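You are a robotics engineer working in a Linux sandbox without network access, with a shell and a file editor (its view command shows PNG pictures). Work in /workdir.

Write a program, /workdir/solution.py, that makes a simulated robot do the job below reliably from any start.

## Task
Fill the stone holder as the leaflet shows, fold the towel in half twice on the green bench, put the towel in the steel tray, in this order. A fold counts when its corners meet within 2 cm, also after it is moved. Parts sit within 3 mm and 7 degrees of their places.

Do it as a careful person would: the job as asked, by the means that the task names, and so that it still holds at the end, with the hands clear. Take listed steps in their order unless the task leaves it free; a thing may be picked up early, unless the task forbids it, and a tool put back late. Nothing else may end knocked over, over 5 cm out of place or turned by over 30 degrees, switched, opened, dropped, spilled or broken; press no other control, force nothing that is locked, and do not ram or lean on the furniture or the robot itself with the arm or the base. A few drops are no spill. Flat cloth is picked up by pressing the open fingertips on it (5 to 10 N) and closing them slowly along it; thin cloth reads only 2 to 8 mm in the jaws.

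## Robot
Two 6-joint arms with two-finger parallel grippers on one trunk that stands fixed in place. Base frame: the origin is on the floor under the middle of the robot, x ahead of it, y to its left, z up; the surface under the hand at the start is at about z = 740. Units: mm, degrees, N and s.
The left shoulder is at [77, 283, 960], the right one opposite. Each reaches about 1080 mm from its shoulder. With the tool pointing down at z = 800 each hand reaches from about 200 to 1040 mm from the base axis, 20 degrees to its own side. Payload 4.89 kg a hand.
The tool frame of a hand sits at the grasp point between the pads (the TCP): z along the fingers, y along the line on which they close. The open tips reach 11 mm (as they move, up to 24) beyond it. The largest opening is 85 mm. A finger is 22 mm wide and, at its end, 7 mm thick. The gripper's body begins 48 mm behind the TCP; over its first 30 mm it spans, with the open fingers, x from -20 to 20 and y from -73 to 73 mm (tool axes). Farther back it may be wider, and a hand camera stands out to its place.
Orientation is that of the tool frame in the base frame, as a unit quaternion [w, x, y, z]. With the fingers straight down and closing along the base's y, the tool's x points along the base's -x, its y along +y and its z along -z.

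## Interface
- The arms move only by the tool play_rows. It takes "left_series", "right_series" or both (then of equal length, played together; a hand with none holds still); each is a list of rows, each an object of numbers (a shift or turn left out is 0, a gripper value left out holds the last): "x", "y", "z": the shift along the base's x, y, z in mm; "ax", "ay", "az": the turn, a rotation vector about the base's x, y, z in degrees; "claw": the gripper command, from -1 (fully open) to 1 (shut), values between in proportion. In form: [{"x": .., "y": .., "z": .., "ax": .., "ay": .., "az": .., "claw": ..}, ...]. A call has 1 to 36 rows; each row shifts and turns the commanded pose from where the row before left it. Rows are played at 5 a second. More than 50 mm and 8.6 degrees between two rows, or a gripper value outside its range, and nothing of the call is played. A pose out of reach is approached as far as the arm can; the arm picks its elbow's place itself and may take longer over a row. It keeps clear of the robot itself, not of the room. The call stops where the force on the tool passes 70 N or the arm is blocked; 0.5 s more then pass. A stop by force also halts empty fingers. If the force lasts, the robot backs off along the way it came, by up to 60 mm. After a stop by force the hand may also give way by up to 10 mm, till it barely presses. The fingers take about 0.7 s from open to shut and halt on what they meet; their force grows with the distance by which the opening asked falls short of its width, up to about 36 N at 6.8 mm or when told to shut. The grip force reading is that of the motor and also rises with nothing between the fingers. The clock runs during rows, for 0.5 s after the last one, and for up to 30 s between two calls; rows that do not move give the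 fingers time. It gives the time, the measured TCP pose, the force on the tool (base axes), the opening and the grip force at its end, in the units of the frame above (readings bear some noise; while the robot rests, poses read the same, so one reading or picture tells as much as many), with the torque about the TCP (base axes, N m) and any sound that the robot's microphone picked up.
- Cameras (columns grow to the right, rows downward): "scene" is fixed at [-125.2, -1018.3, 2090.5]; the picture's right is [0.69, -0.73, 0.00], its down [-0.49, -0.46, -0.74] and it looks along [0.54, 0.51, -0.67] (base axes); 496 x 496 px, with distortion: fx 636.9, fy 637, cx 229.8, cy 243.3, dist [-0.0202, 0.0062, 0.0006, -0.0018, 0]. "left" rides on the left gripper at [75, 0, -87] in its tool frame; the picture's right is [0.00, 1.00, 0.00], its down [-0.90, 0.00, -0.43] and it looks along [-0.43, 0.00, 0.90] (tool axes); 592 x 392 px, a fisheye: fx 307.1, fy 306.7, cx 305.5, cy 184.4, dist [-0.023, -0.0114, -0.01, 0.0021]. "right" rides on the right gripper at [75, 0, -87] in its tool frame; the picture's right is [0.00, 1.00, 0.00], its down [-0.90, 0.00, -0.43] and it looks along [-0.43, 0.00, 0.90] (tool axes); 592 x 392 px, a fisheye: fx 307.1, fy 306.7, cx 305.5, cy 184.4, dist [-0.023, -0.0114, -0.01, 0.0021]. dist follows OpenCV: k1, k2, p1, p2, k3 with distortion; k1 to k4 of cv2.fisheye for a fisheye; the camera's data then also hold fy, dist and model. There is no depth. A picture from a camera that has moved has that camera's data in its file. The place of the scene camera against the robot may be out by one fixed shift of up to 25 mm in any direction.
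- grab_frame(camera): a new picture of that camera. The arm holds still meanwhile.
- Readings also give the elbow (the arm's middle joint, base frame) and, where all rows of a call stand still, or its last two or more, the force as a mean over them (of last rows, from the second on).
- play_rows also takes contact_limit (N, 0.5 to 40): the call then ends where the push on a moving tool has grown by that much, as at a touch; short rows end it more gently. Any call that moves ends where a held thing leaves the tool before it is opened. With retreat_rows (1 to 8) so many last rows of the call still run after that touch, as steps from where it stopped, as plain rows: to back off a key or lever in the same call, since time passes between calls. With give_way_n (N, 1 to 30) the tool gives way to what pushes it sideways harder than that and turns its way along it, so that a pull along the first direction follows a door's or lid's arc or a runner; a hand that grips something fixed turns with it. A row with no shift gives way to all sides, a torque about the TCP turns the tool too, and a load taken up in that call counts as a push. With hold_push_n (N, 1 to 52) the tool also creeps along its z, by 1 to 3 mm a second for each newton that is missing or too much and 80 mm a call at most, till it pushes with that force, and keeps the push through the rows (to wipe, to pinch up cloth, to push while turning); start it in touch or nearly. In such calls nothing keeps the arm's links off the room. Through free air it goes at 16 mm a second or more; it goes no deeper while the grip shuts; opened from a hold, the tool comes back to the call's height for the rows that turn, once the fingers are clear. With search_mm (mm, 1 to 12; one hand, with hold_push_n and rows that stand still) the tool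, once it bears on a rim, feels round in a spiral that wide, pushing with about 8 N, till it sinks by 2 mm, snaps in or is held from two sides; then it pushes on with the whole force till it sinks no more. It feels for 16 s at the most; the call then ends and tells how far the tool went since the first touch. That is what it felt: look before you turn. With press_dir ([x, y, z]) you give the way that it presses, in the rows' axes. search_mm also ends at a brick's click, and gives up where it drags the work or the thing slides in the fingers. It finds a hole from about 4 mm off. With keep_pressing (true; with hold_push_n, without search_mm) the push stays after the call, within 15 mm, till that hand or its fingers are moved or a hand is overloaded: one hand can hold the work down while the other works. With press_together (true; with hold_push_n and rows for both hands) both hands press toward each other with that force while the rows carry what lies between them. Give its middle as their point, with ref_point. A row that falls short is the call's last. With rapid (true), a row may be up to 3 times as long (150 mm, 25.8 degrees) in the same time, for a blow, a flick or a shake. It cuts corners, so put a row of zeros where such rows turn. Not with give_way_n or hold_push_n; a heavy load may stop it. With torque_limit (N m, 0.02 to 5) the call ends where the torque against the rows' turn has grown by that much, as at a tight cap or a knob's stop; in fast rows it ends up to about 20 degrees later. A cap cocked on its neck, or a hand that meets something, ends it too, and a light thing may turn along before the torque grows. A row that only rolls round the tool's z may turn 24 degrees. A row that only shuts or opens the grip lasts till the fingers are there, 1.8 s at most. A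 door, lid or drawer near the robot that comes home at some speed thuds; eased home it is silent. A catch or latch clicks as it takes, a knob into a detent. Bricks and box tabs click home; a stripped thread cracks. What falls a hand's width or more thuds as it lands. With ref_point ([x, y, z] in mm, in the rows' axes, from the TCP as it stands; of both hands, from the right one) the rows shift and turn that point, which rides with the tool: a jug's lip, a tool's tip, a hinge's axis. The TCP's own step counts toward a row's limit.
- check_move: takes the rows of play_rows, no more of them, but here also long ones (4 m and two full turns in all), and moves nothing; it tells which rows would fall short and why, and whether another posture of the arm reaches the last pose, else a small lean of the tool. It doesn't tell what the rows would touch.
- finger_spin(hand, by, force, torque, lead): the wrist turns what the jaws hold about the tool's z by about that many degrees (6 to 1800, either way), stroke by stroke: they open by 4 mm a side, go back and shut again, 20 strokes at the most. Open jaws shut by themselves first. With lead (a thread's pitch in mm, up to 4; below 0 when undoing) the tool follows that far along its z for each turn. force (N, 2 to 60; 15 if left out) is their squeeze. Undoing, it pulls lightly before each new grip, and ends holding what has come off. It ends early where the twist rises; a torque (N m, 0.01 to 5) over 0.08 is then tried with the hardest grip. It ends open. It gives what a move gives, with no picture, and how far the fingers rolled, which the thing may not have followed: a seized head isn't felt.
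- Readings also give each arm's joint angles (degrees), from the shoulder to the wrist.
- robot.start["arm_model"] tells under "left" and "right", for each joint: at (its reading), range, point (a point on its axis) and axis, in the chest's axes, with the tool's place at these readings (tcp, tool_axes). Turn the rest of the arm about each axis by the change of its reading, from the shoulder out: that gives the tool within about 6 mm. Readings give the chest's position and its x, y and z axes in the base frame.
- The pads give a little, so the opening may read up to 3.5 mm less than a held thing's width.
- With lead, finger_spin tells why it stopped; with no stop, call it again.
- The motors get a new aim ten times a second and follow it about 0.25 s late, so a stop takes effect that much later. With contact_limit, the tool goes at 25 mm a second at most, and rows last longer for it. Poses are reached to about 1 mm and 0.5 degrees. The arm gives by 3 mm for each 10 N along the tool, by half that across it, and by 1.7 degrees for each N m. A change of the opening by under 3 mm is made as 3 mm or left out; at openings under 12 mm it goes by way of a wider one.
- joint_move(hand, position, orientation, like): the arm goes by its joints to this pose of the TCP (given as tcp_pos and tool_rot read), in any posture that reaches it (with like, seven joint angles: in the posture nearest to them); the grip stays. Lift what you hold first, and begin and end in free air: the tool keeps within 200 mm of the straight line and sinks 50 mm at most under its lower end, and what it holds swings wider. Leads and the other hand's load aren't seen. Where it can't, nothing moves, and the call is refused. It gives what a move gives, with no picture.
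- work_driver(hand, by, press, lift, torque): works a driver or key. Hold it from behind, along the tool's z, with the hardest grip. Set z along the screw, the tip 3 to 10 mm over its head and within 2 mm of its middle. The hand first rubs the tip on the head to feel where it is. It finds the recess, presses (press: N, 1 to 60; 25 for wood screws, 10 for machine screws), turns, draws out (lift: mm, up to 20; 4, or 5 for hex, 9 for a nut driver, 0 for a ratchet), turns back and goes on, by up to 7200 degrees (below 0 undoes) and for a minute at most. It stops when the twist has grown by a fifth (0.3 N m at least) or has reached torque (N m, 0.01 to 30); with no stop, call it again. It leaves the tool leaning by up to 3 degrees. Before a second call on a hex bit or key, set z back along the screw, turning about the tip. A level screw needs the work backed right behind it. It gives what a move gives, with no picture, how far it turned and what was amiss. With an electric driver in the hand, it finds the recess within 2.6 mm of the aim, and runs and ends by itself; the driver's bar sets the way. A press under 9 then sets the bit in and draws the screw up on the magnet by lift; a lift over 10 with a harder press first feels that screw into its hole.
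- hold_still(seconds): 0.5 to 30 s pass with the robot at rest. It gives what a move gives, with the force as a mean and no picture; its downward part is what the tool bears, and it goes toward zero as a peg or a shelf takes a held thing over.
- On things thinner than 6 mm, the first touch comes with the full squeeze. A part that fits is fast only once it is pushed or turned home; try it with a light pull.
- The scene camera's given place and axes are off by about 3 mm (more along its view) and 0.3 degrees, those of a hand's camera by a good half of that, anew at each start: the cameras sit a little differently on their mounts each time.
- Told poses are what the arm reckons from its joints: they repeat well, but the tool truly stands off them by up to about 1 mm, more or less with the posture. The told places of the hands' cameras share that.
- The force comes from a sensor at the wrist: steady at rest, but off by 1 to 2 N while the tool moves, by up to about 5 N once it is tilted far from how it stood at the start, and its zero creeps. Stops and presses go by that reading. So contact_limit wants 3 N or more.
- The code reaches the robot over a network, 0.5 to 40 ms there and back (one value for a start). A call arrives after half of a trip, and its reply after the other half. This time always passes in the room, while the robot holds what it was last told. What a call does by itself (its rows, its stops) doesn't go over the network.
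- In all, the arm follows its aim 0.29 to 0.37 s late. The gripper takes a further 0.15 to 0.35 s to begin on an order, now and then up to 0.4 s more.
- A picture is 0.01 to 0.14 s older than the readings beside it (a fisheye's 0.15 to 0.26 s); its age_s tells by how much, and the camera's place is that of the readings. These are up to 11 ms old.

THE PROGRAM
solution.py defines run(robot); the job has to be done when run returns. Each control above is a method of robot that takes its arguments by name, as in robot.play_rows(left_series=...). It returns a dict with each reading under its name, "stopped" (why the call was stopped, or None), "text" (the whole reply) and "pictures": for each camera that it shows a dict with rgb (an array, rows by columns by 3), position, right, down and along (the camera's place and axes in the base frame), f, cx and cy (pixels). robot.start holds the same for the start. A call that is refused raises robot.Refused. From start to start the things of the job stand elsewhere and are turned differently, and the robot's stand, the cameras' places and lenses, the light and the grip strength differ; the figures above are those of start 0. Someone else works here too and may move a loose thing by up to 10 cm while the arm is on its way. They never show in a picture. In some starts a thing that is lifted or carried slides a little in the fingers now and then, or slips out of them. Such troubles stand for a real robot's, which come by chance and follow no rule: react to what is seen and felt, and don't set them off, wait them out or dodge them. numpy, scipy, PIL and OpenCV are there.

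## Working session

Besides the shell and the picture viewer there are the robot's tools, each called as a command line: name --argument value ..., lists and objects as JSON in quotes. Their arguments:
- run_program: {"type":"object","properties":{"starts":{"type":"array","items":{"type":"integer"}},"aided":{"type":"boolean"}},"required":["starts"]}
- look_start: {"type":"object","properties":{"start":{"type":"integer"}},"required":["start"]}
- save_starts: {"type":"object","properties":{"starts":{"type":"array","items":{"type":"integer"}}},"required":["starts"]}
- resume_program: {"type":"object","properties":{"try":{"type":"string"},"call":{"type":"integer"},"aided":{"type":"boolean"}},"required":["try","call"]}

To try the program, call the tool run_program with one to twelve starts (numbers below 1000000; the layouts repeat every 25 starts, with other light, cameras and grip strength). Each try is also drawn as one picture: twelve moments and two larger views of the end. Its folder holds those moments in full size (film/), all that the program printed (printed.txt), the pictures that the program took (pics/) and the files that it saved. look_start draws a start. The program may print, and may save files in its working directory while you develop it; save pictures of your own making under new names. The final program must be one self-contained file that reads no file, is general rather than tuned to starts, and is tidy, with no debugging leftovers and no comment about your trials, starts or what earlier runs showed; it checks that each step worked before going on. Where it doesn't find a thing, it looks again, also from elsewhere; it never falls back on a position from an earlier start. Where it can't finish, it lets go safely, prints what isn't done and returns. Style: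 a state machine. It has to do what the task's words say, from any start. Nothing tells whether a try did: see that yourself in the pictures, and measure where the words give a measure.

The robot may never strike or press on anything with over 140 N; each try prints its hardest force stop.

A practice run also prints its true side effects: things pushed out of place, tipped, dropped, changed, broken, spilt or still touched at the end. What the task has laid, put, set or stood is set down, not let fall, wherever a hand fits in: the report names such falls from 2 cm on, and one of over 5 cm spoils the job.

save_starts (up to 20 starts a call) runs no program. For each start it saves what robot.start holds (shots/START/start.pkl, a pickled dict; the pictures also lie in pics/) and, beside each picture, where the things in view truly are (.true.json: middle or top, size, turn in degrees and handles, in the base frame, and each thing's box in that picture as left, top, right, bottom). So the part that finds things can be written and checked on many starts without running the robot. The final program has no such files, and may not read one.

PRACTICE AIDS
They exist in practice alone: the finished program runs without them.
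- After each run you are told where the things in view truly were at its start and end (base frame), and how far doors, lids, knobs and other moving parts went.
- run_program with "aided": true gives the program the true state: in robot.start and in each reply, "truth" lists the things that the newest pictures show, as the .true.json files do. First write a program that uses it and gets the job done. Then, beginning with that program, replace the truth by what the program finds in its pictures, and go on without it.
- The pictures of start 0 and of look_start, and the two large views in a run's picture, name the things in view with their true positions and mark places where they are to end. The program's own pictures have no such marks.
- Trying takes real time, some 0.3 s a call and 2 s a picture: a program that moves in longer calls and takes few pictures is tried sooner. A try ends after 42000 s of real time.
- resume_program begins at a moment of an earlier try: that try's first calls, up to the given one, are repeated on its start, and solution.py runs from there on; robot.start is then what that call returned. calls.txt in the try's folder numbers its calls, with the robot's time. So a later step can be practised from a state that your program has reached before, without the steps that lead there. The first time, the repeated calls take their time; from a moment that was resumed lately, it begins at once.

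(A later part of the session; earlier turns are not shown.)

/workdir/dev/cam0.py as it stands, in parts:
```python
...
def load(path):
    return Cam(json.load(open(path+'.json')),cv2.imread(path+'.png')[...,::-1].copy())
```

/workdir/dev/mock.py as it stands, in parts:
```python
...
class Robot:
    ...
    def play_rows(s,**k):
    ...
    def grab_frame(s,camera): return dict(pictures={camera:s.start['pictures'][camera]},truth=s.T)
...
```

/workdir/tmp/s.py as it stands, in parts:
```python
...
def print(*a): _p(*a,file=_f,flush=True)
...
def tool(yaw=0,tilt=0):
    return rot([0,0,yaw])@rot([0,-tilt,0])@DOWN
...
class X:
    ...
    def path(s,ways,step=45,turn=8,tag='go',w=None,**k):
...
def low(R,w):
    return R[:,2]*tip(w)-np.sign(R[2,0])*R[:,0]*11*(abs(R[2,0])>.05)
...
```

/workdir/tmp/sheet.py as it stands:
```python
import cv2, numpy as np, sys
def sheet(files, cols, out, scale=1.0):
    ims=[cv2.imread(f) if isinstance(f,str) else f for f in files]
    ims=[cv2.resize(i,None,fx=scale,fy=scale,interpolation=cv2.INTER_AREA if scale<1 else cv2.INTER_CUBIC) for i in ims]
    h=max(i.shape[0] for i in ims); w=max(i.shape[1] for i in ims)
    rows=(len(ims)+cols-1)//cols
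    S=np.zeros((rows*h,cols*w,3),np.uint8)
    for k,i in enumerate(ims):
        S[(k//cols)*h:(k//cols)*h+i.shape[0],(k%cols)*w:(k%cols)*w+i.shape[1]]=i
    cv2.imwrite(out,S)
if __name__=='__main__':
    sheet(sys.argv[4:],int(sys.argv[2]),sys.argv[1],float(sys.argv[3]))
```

View /workdir/tmp/a.png

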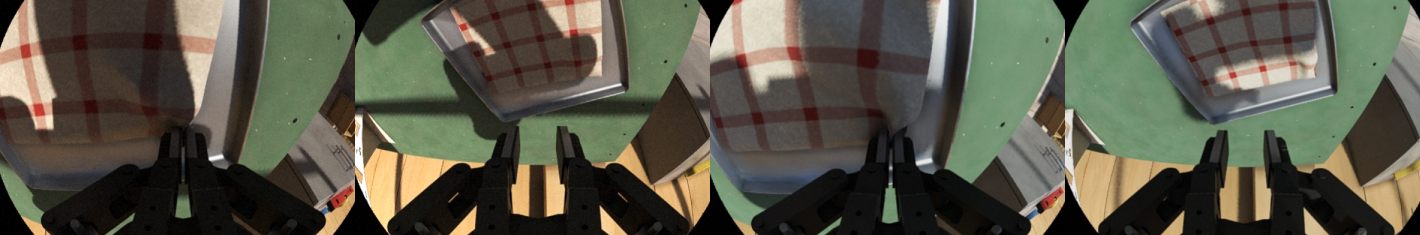

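```bash
cd /workdir
cat dev/cam0.py; cat dev/ba1.py | head -70; cat shots/3/pics/000_right.json; python3 tmp/sheet.py tmp/a.png 3 0.8 shots/{3,7,11,16,22,29}/pics/000_right.png
```

```text
import numpy as np, cv2, json
from scipy.spatial.transform import Rotation as Rot
class Cam:
    def __init__(s,d,rgb=None):
        s.p=np.array(d['position'],float); R=np.array([d['right'],d['down'],d['along']],float).T
        u,_,vt=np.linalg.svd(R); s.R=u@vt
        s.f=d['f']; s.fy=d['fy']; s.cx=d['cx']; s.cy=d['cy']; s.k=np.array(d['dist']); s.fish=d['model']=='fisheye'; s.rgb=rgb
    def proj(s,P,dp=None,dr=None):
        p=s.p; R=s.R
        if dp is not None: p=p+R@dp; R=R@Rot.from_rotvec(dr).as_matrix()
        c=(np.asarray(P,float)-p)@R
        if s.fish:
            r=np.hypot(c[...,0],c[...,1])+1e-9; t=np.arctan2(r,c[...,2]); t2=t*t; k=s.k
            td=t*(1+t2*(k[0]+t2*(k[1]+t2*(k[2]+t2*k[3]))))
            return np.stack([s.f*td*c[...,0]/r+s.cx,s.fy*td*c[...,1]/r+s.cy],-1)
        x=c[...,0]/c[...,2];y=c[...,1]/c[...,2];r2=x*x+y*y;k=s.k
        g=1+r2*(k[0]+r2*(k[1]+r2*k[4]))
        return np.stack([s.f*(x*g+2*k[2]*x*y+k[3]*(r2+2*x*x))+s.cx,s.fy*(y*g+k[2]*(r2+2*y*y)+2*k[3]*x*y)+s.cy],-1)
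    def top(s,x0,x1,y0,y1,z,res,**kw):
        X,Y=np.meshgrid(np.arange(x1,x0,-res),np.arange(y1,y0,-res),indexing='ij')
        uv=s.proj(np.stack([X,Y,np.full_like(X,z)],-1),**kw).astype(np.float32)
        return cv2.remap(s.rgb,uv[...,0],uv[...,1],cv2.INTER_CUBIC)
def load(path):
    return Cam(json.load(open(path+'.json')),cv2.imread(path+'.png')[...,::-1].copy())
import sys; sys.path[:0]=['dev','tmp']
from cam0 import *; from sheet import sheet
from scipy.optimize import least_squares
from scipy.ndimage import gaussian_filter1d
cams=[load(f'runs/005_start2/pics/{n}_right') for n in ['003','007','010','013','017','021','024','028','031','035','039','042','081','084']]
# u along x, v along y, about the holder's middle
P0=np.array([[0,111.2,151.5,27.5],[0,63,141.5,23.5],[0,18.8,131.5,19.5],[0,-23.5,151.5,16.5],[37.5,-63.5,76.5,15.5],[-50,-63.5,51.5,17.5],[-58,-108.2,35.5,25.5],[-2,-108.2,27.5,29.5],[56.5,-108.2,35.5,35.5],[0,0,177,276]],float)
def samples(P,N):
    pts=[];nor=[]
    for i,(u,v,a,b) in enumerate(P):
        sg=-1 if i==9 else 1
        if i==8:
            t=np.linspace(0,2*np.pi,24,endpoint=False); n=np.c_[np.cos(t),np.sin(t)]
            pts.append([u,v]+n*(a+b)/4); nor.append(n); continue
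        na,nb=N[i]
        for s in(-1,1):
            t=np.linspace(-1,1,na)*(a/2-3); pts.append(np.c_[u+t,np.full(na,v+s*b/2)]); nor.append(np.tile([0,s*sg],(na,1)))
            t=np.linspace(-1,1,nb)*(b/2-3); pts.append(np.c_[np.full(nb,u+s*a/2),v+t]); nor.append(np.tile([s*sg,0],(nb,1)))
    return np.vstack(pts),np.vstack(nor).astype(float)
N=[(max(3,int(a/5)),max(3,int(b/4))) for u,v,a,b in P0]
def world(h,q):
    c,s=np.cos(h[2]),np.sin(h[2]); return np.c_[h[0]+c*q[:,0]-s*q[:,1],h[1]+s*q[:,0]+c*q[:,1],np.full(len(q),h[3])]
def measure(c,h,P,m,R):
    q,n=samples(P,N); t=n[:,::-1]*[1,-1]
    a=c.proj(world(h,q),m[:3],m[3:]); ta=c.proj(world(h,q+t),m[:3],m[3:])-a; na=c.proj(world(h,q+n),m[:3],m[3:])-a
    ta/=np.linalg.norm(ta,axis=1)[:,None]; nn=ta[:,::-1]*[1,-1]; nn*=np.sign((nn*na).sum(1))[:,None]
    s=np.arange(-R-3,R+3.01,0.25); img=c.rgb.astype(np.float32); prof=0
    for k in(-1,0,1):
        g=(a[:,None]+s[None,:,None]*nn[:,None]+k*ta[:,None]).astype(np.float32)
        prof=prof+cv2.remap(img,g[...,0],g[...,1],cv2.INTER_CUBIC)/3
    G=gaussian_filter1d(prof[...,0],2.5,axis=1,order=1)*4
    j=G[:,12:-12].argmax(1)+12; i=np.arange(len(j))
    d=(G[i,j-1]-G[i,j+1])/(2*(G[i,j-1]-2*G[i,j]+G[i,j+1])-1e-9)
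    out=prof[i,np.minimum(j+10,len(s)-1)]; inn=prof[i,j-10]
    ok=(G[i,j]>5)&(np.abs(d)<.6)&(out[:,0]>1.25*out[:,2])&(out[:,0]>60)&(a[:,0]>8)&(a[:,0]<584)&(a[:,1]>8)&(a[:,1]<384)
    return ok,a+nn*(s[j]+d*.25)[:,None],nn
h=np.array([895.5,-314.5,0,767.]); m=np.zeros(6); P=P0.copy(); E=np.zeros((len(cams),3)); bias=0
for it,R in enumerate([6,4,2.5,2,1.5]):
    M=[measure(c,h,P,m,R) for c in cams]
    def unpack(x): return x[:4],x[4:10]*[1,1,1,.01,.01,.01],x[10:50].reshape(10,4),x[50:-1].reshape(-1,3),x[-1]
    def res(x):
        h,m,P,E,b=unpack(x); W=world(h,samples(P,N)[0]); r=[]
        for c,(ok,a,nn),e in zip(cams,M,E): r.append((((c.proj(W+e,m[:3],m[3:])-a)*nn).sum(1)+b)[ok]/0.3)
        return np.concatenate(r+[x[4:7]/2,x[7:10]/.3,P[9,:2]*100,(P-P0).ravel()/(3 if it>1 else .1),E.ravel()/.1,[P[8,2]-P[8,3]]])
    x=np.r_[h,m/[1,1,1,.01,.01,.01],P.ravel(),E.ravel(),bias]
    o=least_squares(res,x,loss='cauchy',f_scale=1.5 if it>1 else 5); h,m,P,E,bias=unpack(o.x)
    print(it,h.round(3),m[:3].round(2),np.degrees(m[3:]).round(3),np.median(np.abs(o.fun))*.3,bias,[k[0].sum() for k in M])
print(P.round(2)); print(E.round(2))
{"position": [484.1, -239.0, 1091.3], "right": [-0.0008, 1.0, 0.0003], "down": [0.9025, 0.0006, 0.4307], "along": [0.4307, 0.0007, -0.9025], "f": 307.1, "cx": 305.5, "cy": 184.4, "fy": 306.7, "dist": [-0.023, -0.0114, -0.01, 0.0021], "model": "fisheye", "age_s": 0.171}
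```

View /workdir/tmp/a.png

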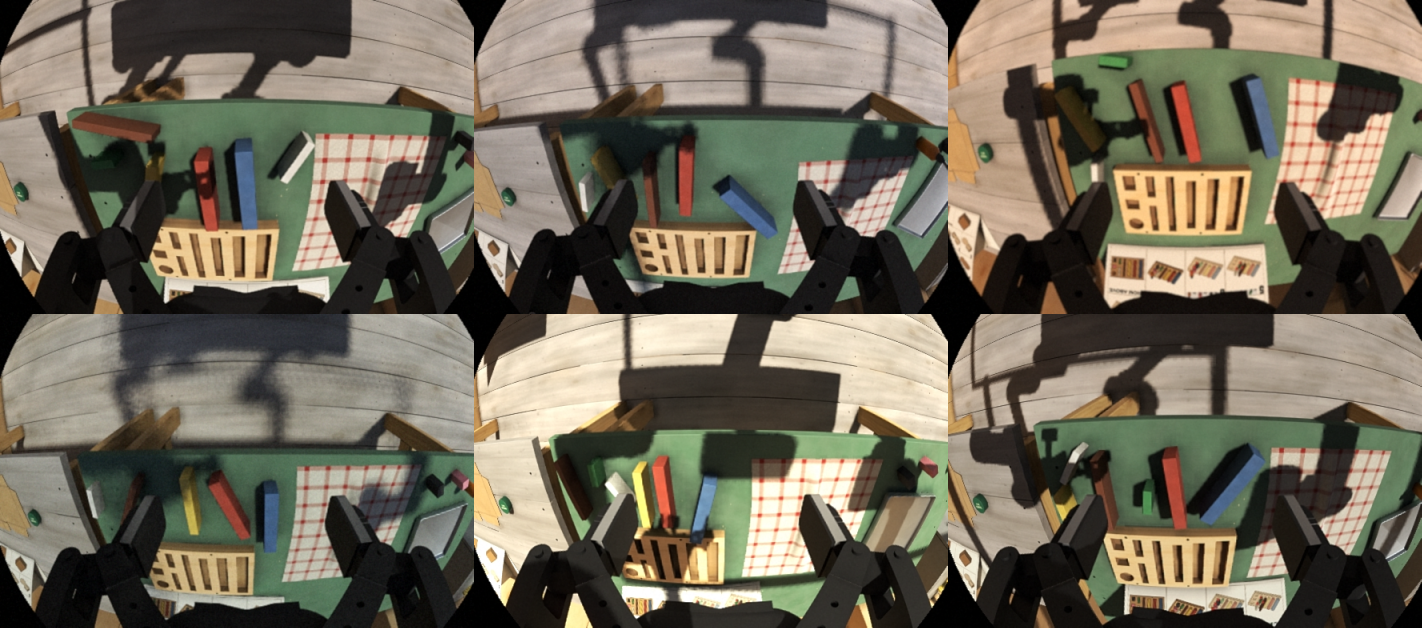

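```bash
mkdir -p /workdir/src; cd /workdir; cat > src/a_base.py <<'E'
"""Fill the stone holder, fold the towel twice and lay it in the steel tray.

The job runs as a state machine (class Job). Every state looks with the hand cameras, acts, checks
the outcome and names the state that follows. Units: mm, degrees, N; poses are in the base frame.
"""
import math
import time
from dataclasses import dataclass

import cv2
import numpy as np
from scipy.ndimage import gaussian_filter1d
from scipy.optimize import least_squares
from scipy.spatial.transform import Rotation

# ---------------------------------------------------------------- the things of the job

BENCH = 740.0                                   # height of the bench top
HOLDER_TOP = 768.0
HOLDER_SIZE = (175.4, 274.2)
POCKET_DEPTH = 20.0
POCKET_PLAY = 2.0
TOWEL_SIZE = (360.0, 318.0)
TRAY_SIDE = 235.0
TRAY_RIM = 762.0


@dataclass(frozen=True)
class Part:
    name: str
    colour: str
    length: float                               # along the pocket
    width: float                                # across it, between the jaws
    height: float
    pocket: tuple                               # middle of its pocket, in the holder's axes
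    round: bool = False


PARTS = (                                       # in the leaflet's order
    Part("coarse water stone", "blue", 150, 26, 50, (0.0, 110.25)),
    Part("medium water stone", "red", 140, 22, 50, (0.0, 62.25)),
    Part("fine water stone", "yellow", 130, 18, 50, (0.0, 18.25)),
    Part("leather strop", "brown", 150, 15, 46, (0.0, -23.7)),
    Part("long slip stone", "white", 75, 14, 44, (37.3, -63.75)),
    Part("short slip stone", "green", 50, 16, 44, (-50.0, -63.8)),
    Part("rubbing stone", "black", 34, 24, 55, (-58.0, -107.7)),
    Part("polishing bar", "pink", 26, 28, 60, (-1.7, -107.7)),
    Part("honing oil flask", "orange", 34, 34, 100, (56.3, -107.7), True),
)


class Trouble(Exception):
    """A step did not work as planned."""


# ---------------------------------------------------------------- geometry

SIDE = {"left": 1, "right": -1}
UP = np.array([0.0, 0.0, 1.0])


def heading(angle):
    """The level unit vector at this angle from the base's x."""
    return np.array([math.cos(math.radians(angle)), math.sin(math.radians(angle)), 0.0])


def bearing(vector):
    return math.degrees(math.atan2(vector[1], vector[0]))


def wrap(angle, period=360.0):
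    return (angle + period / 2) % period - period / 2


def at_height(point, z):
    return np.array([point[0], point[1], z], float)


def turn(vector):
    return Rotation.from_rotvec(vector, degrees=True).as_matrix()


def turn_between(start, end):
    return Rotation.from_matrix(end @ start.T).as_rotvec(degrees=True)


def lean(toward, angle):
    """The turn that tips an upright tool's wrist toward a bearing."""
    return turn(angle * np.cross(UP, heading(toward)))


def down(camera, tilt=0.0):
    """Fingers down, the camera on the side of this bearing, the wrist tipped that way by tilt."""
    return lean(camera, tilt) @ np.column_stack([heading(camera), heading(camera - 90), -UP])


def tip_reach(opening):
    """How far the fingertips stand beyond the TCP."""
    return float(np.interp(opening, [0, 17, 30, 43, 64, 85], [24.3, 24.2, 23.3, 21.8, 17.8, 11]))


def arm_foot(hand):
    return np.array([60.0, 420.0 * SIDE[hand], 960.0])


def room_to_spare(hand, position, axes):
    """How far a pose lies inside the arm's reach (mm) or its joints' ranges (degrees)."""
    side, along = SIDE[hand], axes[:, 2]
    wrist = position - 242 * along - arm_foot(hand)
    swing = bearing(wrist) + side * math.degrees(math.asin(min(1, 134 / np.hypot(*wrist[:2]))))
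    ahead, across = heading(swing), heading(swing + 90)
    link = np.cross(along, across)
    link /= np.linalg.norm(link)
    out, up = (wrist - 100 * link) @ ahead, (wrist - 100 * link)[2]
    span = math.hypot(out, up)
    elbow = math.acos(np.clip((span ** 2 - 425 ** 2 - 392 ** 2) / (2 * 425 * 392), -1, 1))
    shoulder = math.atan2(out, up) - math.atan2(392 * math.sin(elbow), 425 + 392 * math.cos(elbow))
    pitch = math.degrees(shoulder + elbow - math.atan2(link @ ahead, link[2])) + 90
    roll = math.degrees(math.atan2(side * along @ np.cross(link, axes[:, 0]), -link @ axes[:, 0]))
    return min(817 - span, 2 * (273 - pitch), 2 * (175 - abs(roll)))


def within_reach(hand, tips, axes, spare=20):
    """The pose with the shut fingertips here, leaning toward the arm's foot as far as it must."""
    toward = bearing(arm_foot(hand) - tips)
    for angle in range(0, 46, 2):
        leaning = lean(toward, angle) @ axes
        position = tips - tip_reach(0) * leaning[:, 2]
        if room_to_spare(hand, position, leaning) >= spare:
            break
    return position, leaning


E
cat > src/c_arms.py <<'E'
# ---------------------------------------------------------------- the arms

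class Arms:
    """Moves the hands to poses (position, axes) and takes their pictures."""

    def __init__(self, robot):
        self.robot = robot
        self.reading = robot.start
        self.aim = {hand: self.pose(hand) for hand in SIDE}
        self.mount = {hand: np.zeros(6) for hand in SIDE}
        self.rested = True

    def pose(self, hand):
        w, x, y, z = self.reading[hand + "_tool_rot"]
        return np.array(self.reading[hand + "_tcp_pos"]), Rotation.from_quat([x, y, z, w]).as_matrix()

    def opening(self, hand):
        return self.reading[hand + "_width"]

    @staticmethod
    def row(shift=(0, 0, 0), rotation=(0, 0, 0), opening=None):
        row = dict(zip(("x", "y", "z", "ax", "ay", "az"), map(float, (*shift, *rotation))))
        if opening is not None:
            row["claw"] = float(np.interp(opening, [0, 8.1, 20.7, 42.9, 64, 85], [1, .8, .5, 0, -.5, -1]))
        return row

    def play(self, rows, **options):
        """Play each hand's rows in one call; return why it was stopped, if it was."""
        series = {hand + "_series": some for hand, some in rows.items()}
        self.reading = self.robot.play_rows(**series, **options)
        self.rested = False
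        stopped = self.reading["stopped"]
        short = "out of reach" in self.reading["text"]
        for hand, some in rows.items():
            position, axes = self.aim[hand]
            for row in some:
                position = position + [row[k] for k in "xyz"]
                axes = turn([row[k] for k in ("ax", "ay", "az")]) @ axes
            astray = stopped or short or "hold_push_n" in options
            self.aim[hand] = self.pose(hand) if astray else (position, axes)
        log("play", {h: (self.pose(h)[0], self.opening(h), self.reading[h + "_contact_force"]) for h in rows}, len(some), options, (stopped or "")[:90], "SHORT" * short, self.reading["time"])  #DBG
        if short and not stopped:
            raise Trouble("a pose is out of the arm's reach")
        return stopped

    def follow(self, ways, step=45.0, swing=8.0, opening=None, **options):
        """Lead the hands together through their poses; return why they were stopped, if they were."""
        rows = {hand: [] for hand in ways}
        last = {hand: self.aim[hand] for hand in ways}
        for poses in zip(*ways.values()):
            legs = {hand: (pose[0] - last[hand][0], turn_between(last[hand][1], pose[1]))
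                    for hand, pose in zip(ways, poses)}
            last = dict(zip(ways, poses))
            count = math.ceil(max(max(np.linalg.norm(shift) / step, np.linalg.norm(rotation) / swing, 1)
                                  for shift, rotation in legs.values()))
            for hand, (shift, rotation) in legs.items():
                rows[hand] += [self.row(shift / count, rotation / count, opening)] * count
        for first in range(0, len(rows[hand]), 36):
            stopped = self.play({hand: some[first:first + 36] for hand, some in rows.items()}, **options)
            if stopped:
                return stopped
        return None

    def move(self, hand, *poses, **options):
        return self.follow({hand: poses}, **options)

    def shifted(self, hand, shift):
        return self.aim[hand][0] + shift, self.aim[hand][1]

    def jaws(self, hands, *openings, **options):
        """Set the openings one after the other and give the fingers time."""
        rows = [self.row(opening=opening) for opening in openings] + [self.row()] * 2
        return self.play({hand: rows for hand in hands}, **options)

    def rest(self):
        if not self.rested:
            self.reading = self.robot.hold_still(seconds=0.5)
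            self.rested = True

    def settle(self, hand, position, axes, within=0.3):
        """Bring the hand's reading, not just its aim, to the pose."""
        for _ in range(4):
            self.rest()
            here, held = self.pose(hand)
            shift, rotation = position - here, turn_between(held, axes)
            if np.linalg.norm(shift) < within and np.linalg.norm(rotation) < within * 0.7:
                break
            self.move(hand, (self.aim[hand][0] + shift, turn(rotation) @ self.aim[hand][1]), step=20)

    def look(self, hand):
        self.rest()
        picture = self.robot.grab_frame(camera=hand)
        self.truth = picture.get("truth")  #DBG
        note_view(hand, self.pose(hand), self.opening(hand), self.truth)  #DBG
        return View(picture["pictures"][hand], self.pose(hand), self.opening(hand), self.mount[hand])


E
grep -h "would meet\|out of reach\|fall" runs/0[12]*/log.txt | sed 's/[0-9.]\+/N/g' | cut -c1-200 | sort | uniq -c | sort -rn | head -5
python3 - <<'E'
import glob,json,numpy as np,pickle
for k in range(0,40,5):
    s=pickle.load(open(f'/workdir/shots/{k}/start.pkl','rb'))
    from scipy.spatial.transform import Rotation as R
    for h in('left','right'):
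        p=s['pictures'][h]; q=s[h+'_tool_rot']; M=R.from_quat([*q[1:],q[0]]).as_matrix()
        print(k,h,((np.array(p['position'])-s[h+'_tcp_pos'])@M).round(1),(np.array(p['along'])@M).round(3),p['f'],p['cx'],p['cy'],p['rgb'].shape,p['dist'],end=' | ')
    print()
E
```

```text
      2 left hand out of reach, approached as far as the arm can: row N (row N: joint N at its end (N is at the shoulder); short by N mm and N degrees)
      1 right hand would fall short: row N (row N: the arm would meet the other arm; short by N mm and N degrees; another posture of the arm reaches the last pose)
      1 left hand would fall short: row N (row N: the arm would meet the other arm; short by N mm and N degrees; another posture of the arm reaches the last pose)
0 left [ 73.8  -0.6 -87.4] [-0.43  -0.001  0.903] 307.1 305.5 184.4 (392, 592, 3) [-0.023  -0.0114 -0.01    0.0021] | 0 right [ 74.4  -0.4 -87.1] [-0.43  -0.002  0.903] 307.1 305.5 184.4 (392, 592, 3) [-0.023  -0.0114 -0.01    0.0021] | 
5 left [ 75.7  -1.9 -87.5] [-0.429  0.     0.904] 307.1 305.5 184.4 (392, 592, 3) [-0.023  -0.0114 -0.01    0.0021] | 5 right [ 75.3  -0.6 -87.3] [-0.429 -0.     0.903] 307.1 305.5 184.4 (392, 592, 3) [-0.023  -0.0114 -0.01    0.0021] | 
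10 left [ 73.7   1.  -87.4] [-0.43  -0.     0.903] 307.1 305.5 184.4 (392, 592, 3) [-0.023  -0.0114 -0.01    0.0021] | 10 right [ 74.5   0.4 -87. ] [-0.43  -0.001  0.903] 307.1 305.5 184.4 (392, 592, 3) [-0.023  -0.0114 -0.01    0.0021] | 
15 left [ 76.9  -0.6 -87.4] [-0.43  -0.     0.903] 307.1 305.5 184.4 (392, 592, 3) [-0.023  -0.0114 -0.01    0.0021] | 15 right [ 76.1   0.  -87.1] [-0.429  0.     0.903] 307.1 305.5 184.4 (392, 592, 3) [-0.023  -0.0114 -0.01    0.0021] | 
20 left [ 75.4   1.3 -87.3] [-0.43   0.     0.903] 307.1 305.5 184.4 (392, 592, 3) [-0.023  -0.0114 -0.01    0.0021] | 20 right [ 74.8   0.7 -87.3] [-0.429  0.001  0.903] 307.1 305.5 184.4 (392, 592, 3) [-0.023  -0.0114 -0.01    0.0021] | 
25 left [ 73.3   0.3 -87.2] [-0.432  0.     0.902] 307.1 305.5 184.4 (392, 592, 3) [-0.023  -0.0114 -0.01    0.0021] | 25 right [ 74.3  -0.1 -87.2] [-0.432  0.     0.902] 307.1 305.5 184.4 (392, 592, 3) [-0.023  -0.0114 -0.01    0.0021] | 
30 left [ 77.   -0.8 -87.4] [-0.431  0.     0.902] 307.1 305.5 184.4 (392, 592, 3) [-0.023  -0.0114 -0.01    0.0021] | 30 right [ 75.8  -0.6 -86.5] [-0.431  0.002  0.902] 307.1 305.5 184.4 (392, 592, 3) [-0.023  -0.0114 -0.01    0.0021] | 
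35 left [ 73.2   0.6 -87.5] [-0.431 -0.001  0.902] 307.1 305.5 184.4 (392, 592, 3) [-0.023  -0.0114 -0.01    0.0021] | 35 right [ 74.2  -0.2 -86.9] [-0.432 -0.001  0.902] 307.1 305.5 184.4 (392, 592, 3) [-0.023  -0.0114 -0.01    0.0021] | 
```

```bash
cd /workdir; cat > src/b1_view.py <<'E'
# ---------------------------------------------------------------- pictures

def box_corners(low, high):
    return np.array([[x, y, z] for x in (low[0], high[0]) for y in (low[1], high[1])
                     for z in (low[2], high[2])], float)


class View:
    """A hand camera's picture. mount: shift (mm) and turn (degrees) of the camera, in its own axes."""

    def __init__(self, picture, tool, opening, mount):
        self.rgb = np.asarray(picture["rgb"], np.float32)
        self.told_place = np.array(picture["position"], float)
        u, _, vt = np.linalg.svd(np.column_stack([picture[k] for k in ("right", "down", "along")]))
        self.told_axes = u @ vt
        self.focal = np.array([picture["f"], picture["fy"]])
        self.middle = np.array([picture["cx"], picture["cy"]])
        self.dist = list(picture["dist"])
        self.tool, self.opening = tool, opening
        self.remount(mount)
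        self.free = self.not_gripper()

    def remount(self, mount):
        self.place = self.told_place + self.told_axes @ mount[:3]
        self.axes = self.told_axes @ turn(mount[3:])

    def bend(self, angle):
        return angle * np.polyval(self.dist[::-1] + [1], angle ** 2)

    def project(self, points):
        local = (np.asarray(points, float) - self.place) @ self.axes
        off_axis = np.hypot(local[..., :1], local[..., 1:2]) + 1e-9
        angle = np.minimum(np.arctan2(off_axis, local[..., 2:]), 1.45)
        return self.middle + self.focal * self.bend(angle) * local[..., :2] / off_axis

    def sample(self, image, pixels):
        pixels = np.asarray(pixels, np.float32)
        return cv2.remap(image, pixels[..., 0], pixels[..., 1], cv2.INTER_LINEAR)

    def cover(self, corners, grow=0):
        """The pixels that a convex body with these corners covers."""
        share = np.linspace(0, 1, 9)[:, None, None, None]
        pixels = self.project(corners[:, None] * share + corners[None] * (1 - share)).reshape(-1, 2)
        mask = np.zeros(self.rgb.shape[:2], np.uint8)
        cv2.fillConvexPoly(mask, cv2.convexHull(np.round(pixels * 16).astype(np.int32)), 1, shift=4)
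        return cv2.dilate(mask, np.ones((2 * grow + 1,) * 2, np.uint8)) > 0

    def not_gripper(self):
        """Where the picture shows the room: inside the lens's circle and clear of the hand."""
        rows, columns = np.indices(self.rgb.shape[:2])
        free = np.hypot(columns - self.middle[0], rows - self.middle[1]) < 0.96 * self.focal[0]
        free &= np.pad(np.ones((rows.shape[0] - 4, rows.shape[1] - 4), bool), 2)
        gap, tip = self.opening / 2, tip_reach(self.opening)
        bodies = [box_corners((-20, -40, -75), (20, 40, -46))]
        for s in (-1, 1):
            knuckle = box_corners((-19, s * (gap + 1), tip - 56), (19, s * (gap + 25), tip - 39))
            bodies += [box_corners((-11.5, s * gap, tip - 40), (11.5, s * (gap + 8), tip)),
                       np.vstack([box_corners((-9, s * gap, tip - 40), (9, s * (gap + 15), tip - 22)), knuckle]),
                       np.vstack([knuckle, box_corners((-19, s * 10, -80), (19, s * (58 + gap / 3), -55))])]
        for corners in bodies:
            free &= ~self.cover(self.tool[0] + corners @ self.tool[1].T, grow=4)
        return free


E
cat > dev/lib.py <<'E'
import sys,json,glob,os,pickle,numpy as np,cv2
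sys.path.insert(0,'/workdir'); from dev.truth import layout
def log(*a,**k): pass
def note_view(*a): pass
for f in sorted(glob.glob('/workdir/src/[a-z]*.py')): exec(compile(open(f).read(),f,'exec'))
CAMAX=np.array([[0,1,0],[-.9025,0,-.4307],[-.4307,0,.9025]]).T
def loadview(path,opening=85,mount=np.zeros(6),tool=None):
    d=json.load(open(path+'.json')); d['rgb']=cv2.imread(path+'.png')[...,::-1]
    if tool is None:
        u,_,vt=np.linalg.svd(np.column_stack([d[k] for k in('right','down','along')])@CAMAX.T); R=u@vt; tool=(np.array(d['position'])-R@[75,0,-87],R)
    return View(d,tool,opening,mount)
def save(path,imgs,cols=3,scale=1):
    imgs=[cv2.resize(np.clip(i if i.ndim==3 else np.dstack([i]*3),0,255).astype(np.uint8),None,fx=scale,fy=scale,interpolation=cv2.INTER_AREA if scale<1 else cv2.INTER_CUBIC) for i in imgs]
    H=max(i.shape[0] for i in imgs);W=max(i.shape[1] for i in imgs); o=np.zeros((-(-len(imgs)//cols)*H,cols*W,3),np.uint8)
    for k,i in enumerate(imgs): o[k//cols*H:k//cols*H+i.shape[0],k%cols*W:k%cols*W+i.shape[1]]=i
    cv2.imwrite(path,o[...,::-1])
def outline(img,mask,c=(255,0,255)):
    img=img.copy(); m=mask.astype(np.uint8); img[cv2.dilate(m,np.ones((2,2)))!=m]=c; return img
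E
python3 - <<'E'
exec(open('/workdir/dev/lib.py').read())
V=[loadview('shots/3/pics/000_right'),loadview('shots/15/pics/000_left'),loadview('runs/022_start31/pics/021_right',40),loadview('runs/028_start81/pics/'+sorted(os.listdir('runs/028_start81/pics'))[-3][:-4],4)]
save('tmp/a.png',[outline((v.rgb/255)**.5*255,v.free) for v in V],2)
E
```

```text
(no output)
```

View /workdir/tmp/a.png

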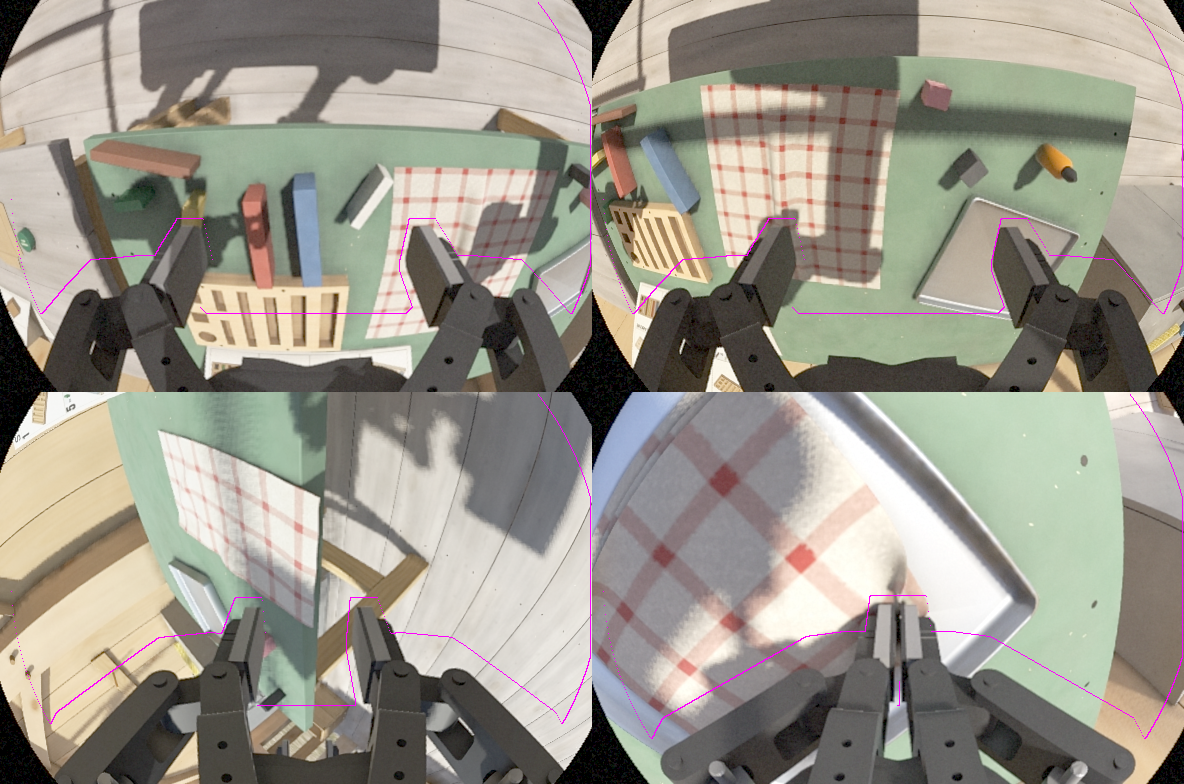

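```bash
cd /workdir; ls; ls src dev; wc -l src/*.py dev/*.py
```

```text
dev
pics
runs
shots
solution.py
src
start0
tmp
dev:
ba0.py
ba1.py
cam0.py
exp_fold.py
exp_head.py
exp_mid.py
exp_p2.py
exp_q.py
exp_r.py
exp_r_old.py
lib.py
mock.py
tl.py
tl.sh
truth.py

src:
a_base.py
b1_view.py
c_arms.py
  133 src/a_base.py
   64 src/b1_view.py
   97 src/c_arms.py
   48 dev/ba0.py
   48 dev/ba1.py
   24 dev/cam0.py
   40 dev/exp_fold.py
   76 dev/exp_head.py
   53 dev/exp_mid.py
   27 dev/exp_p2.py
   68 dev/exp_q.py
   80 dev/exp_r.py
   65 dev/exp_r_old.py
   18 dev/lib.py
   25 dev/mock.py
   14 dev/tl.py
    9 dev/truth.py
  889 total
```

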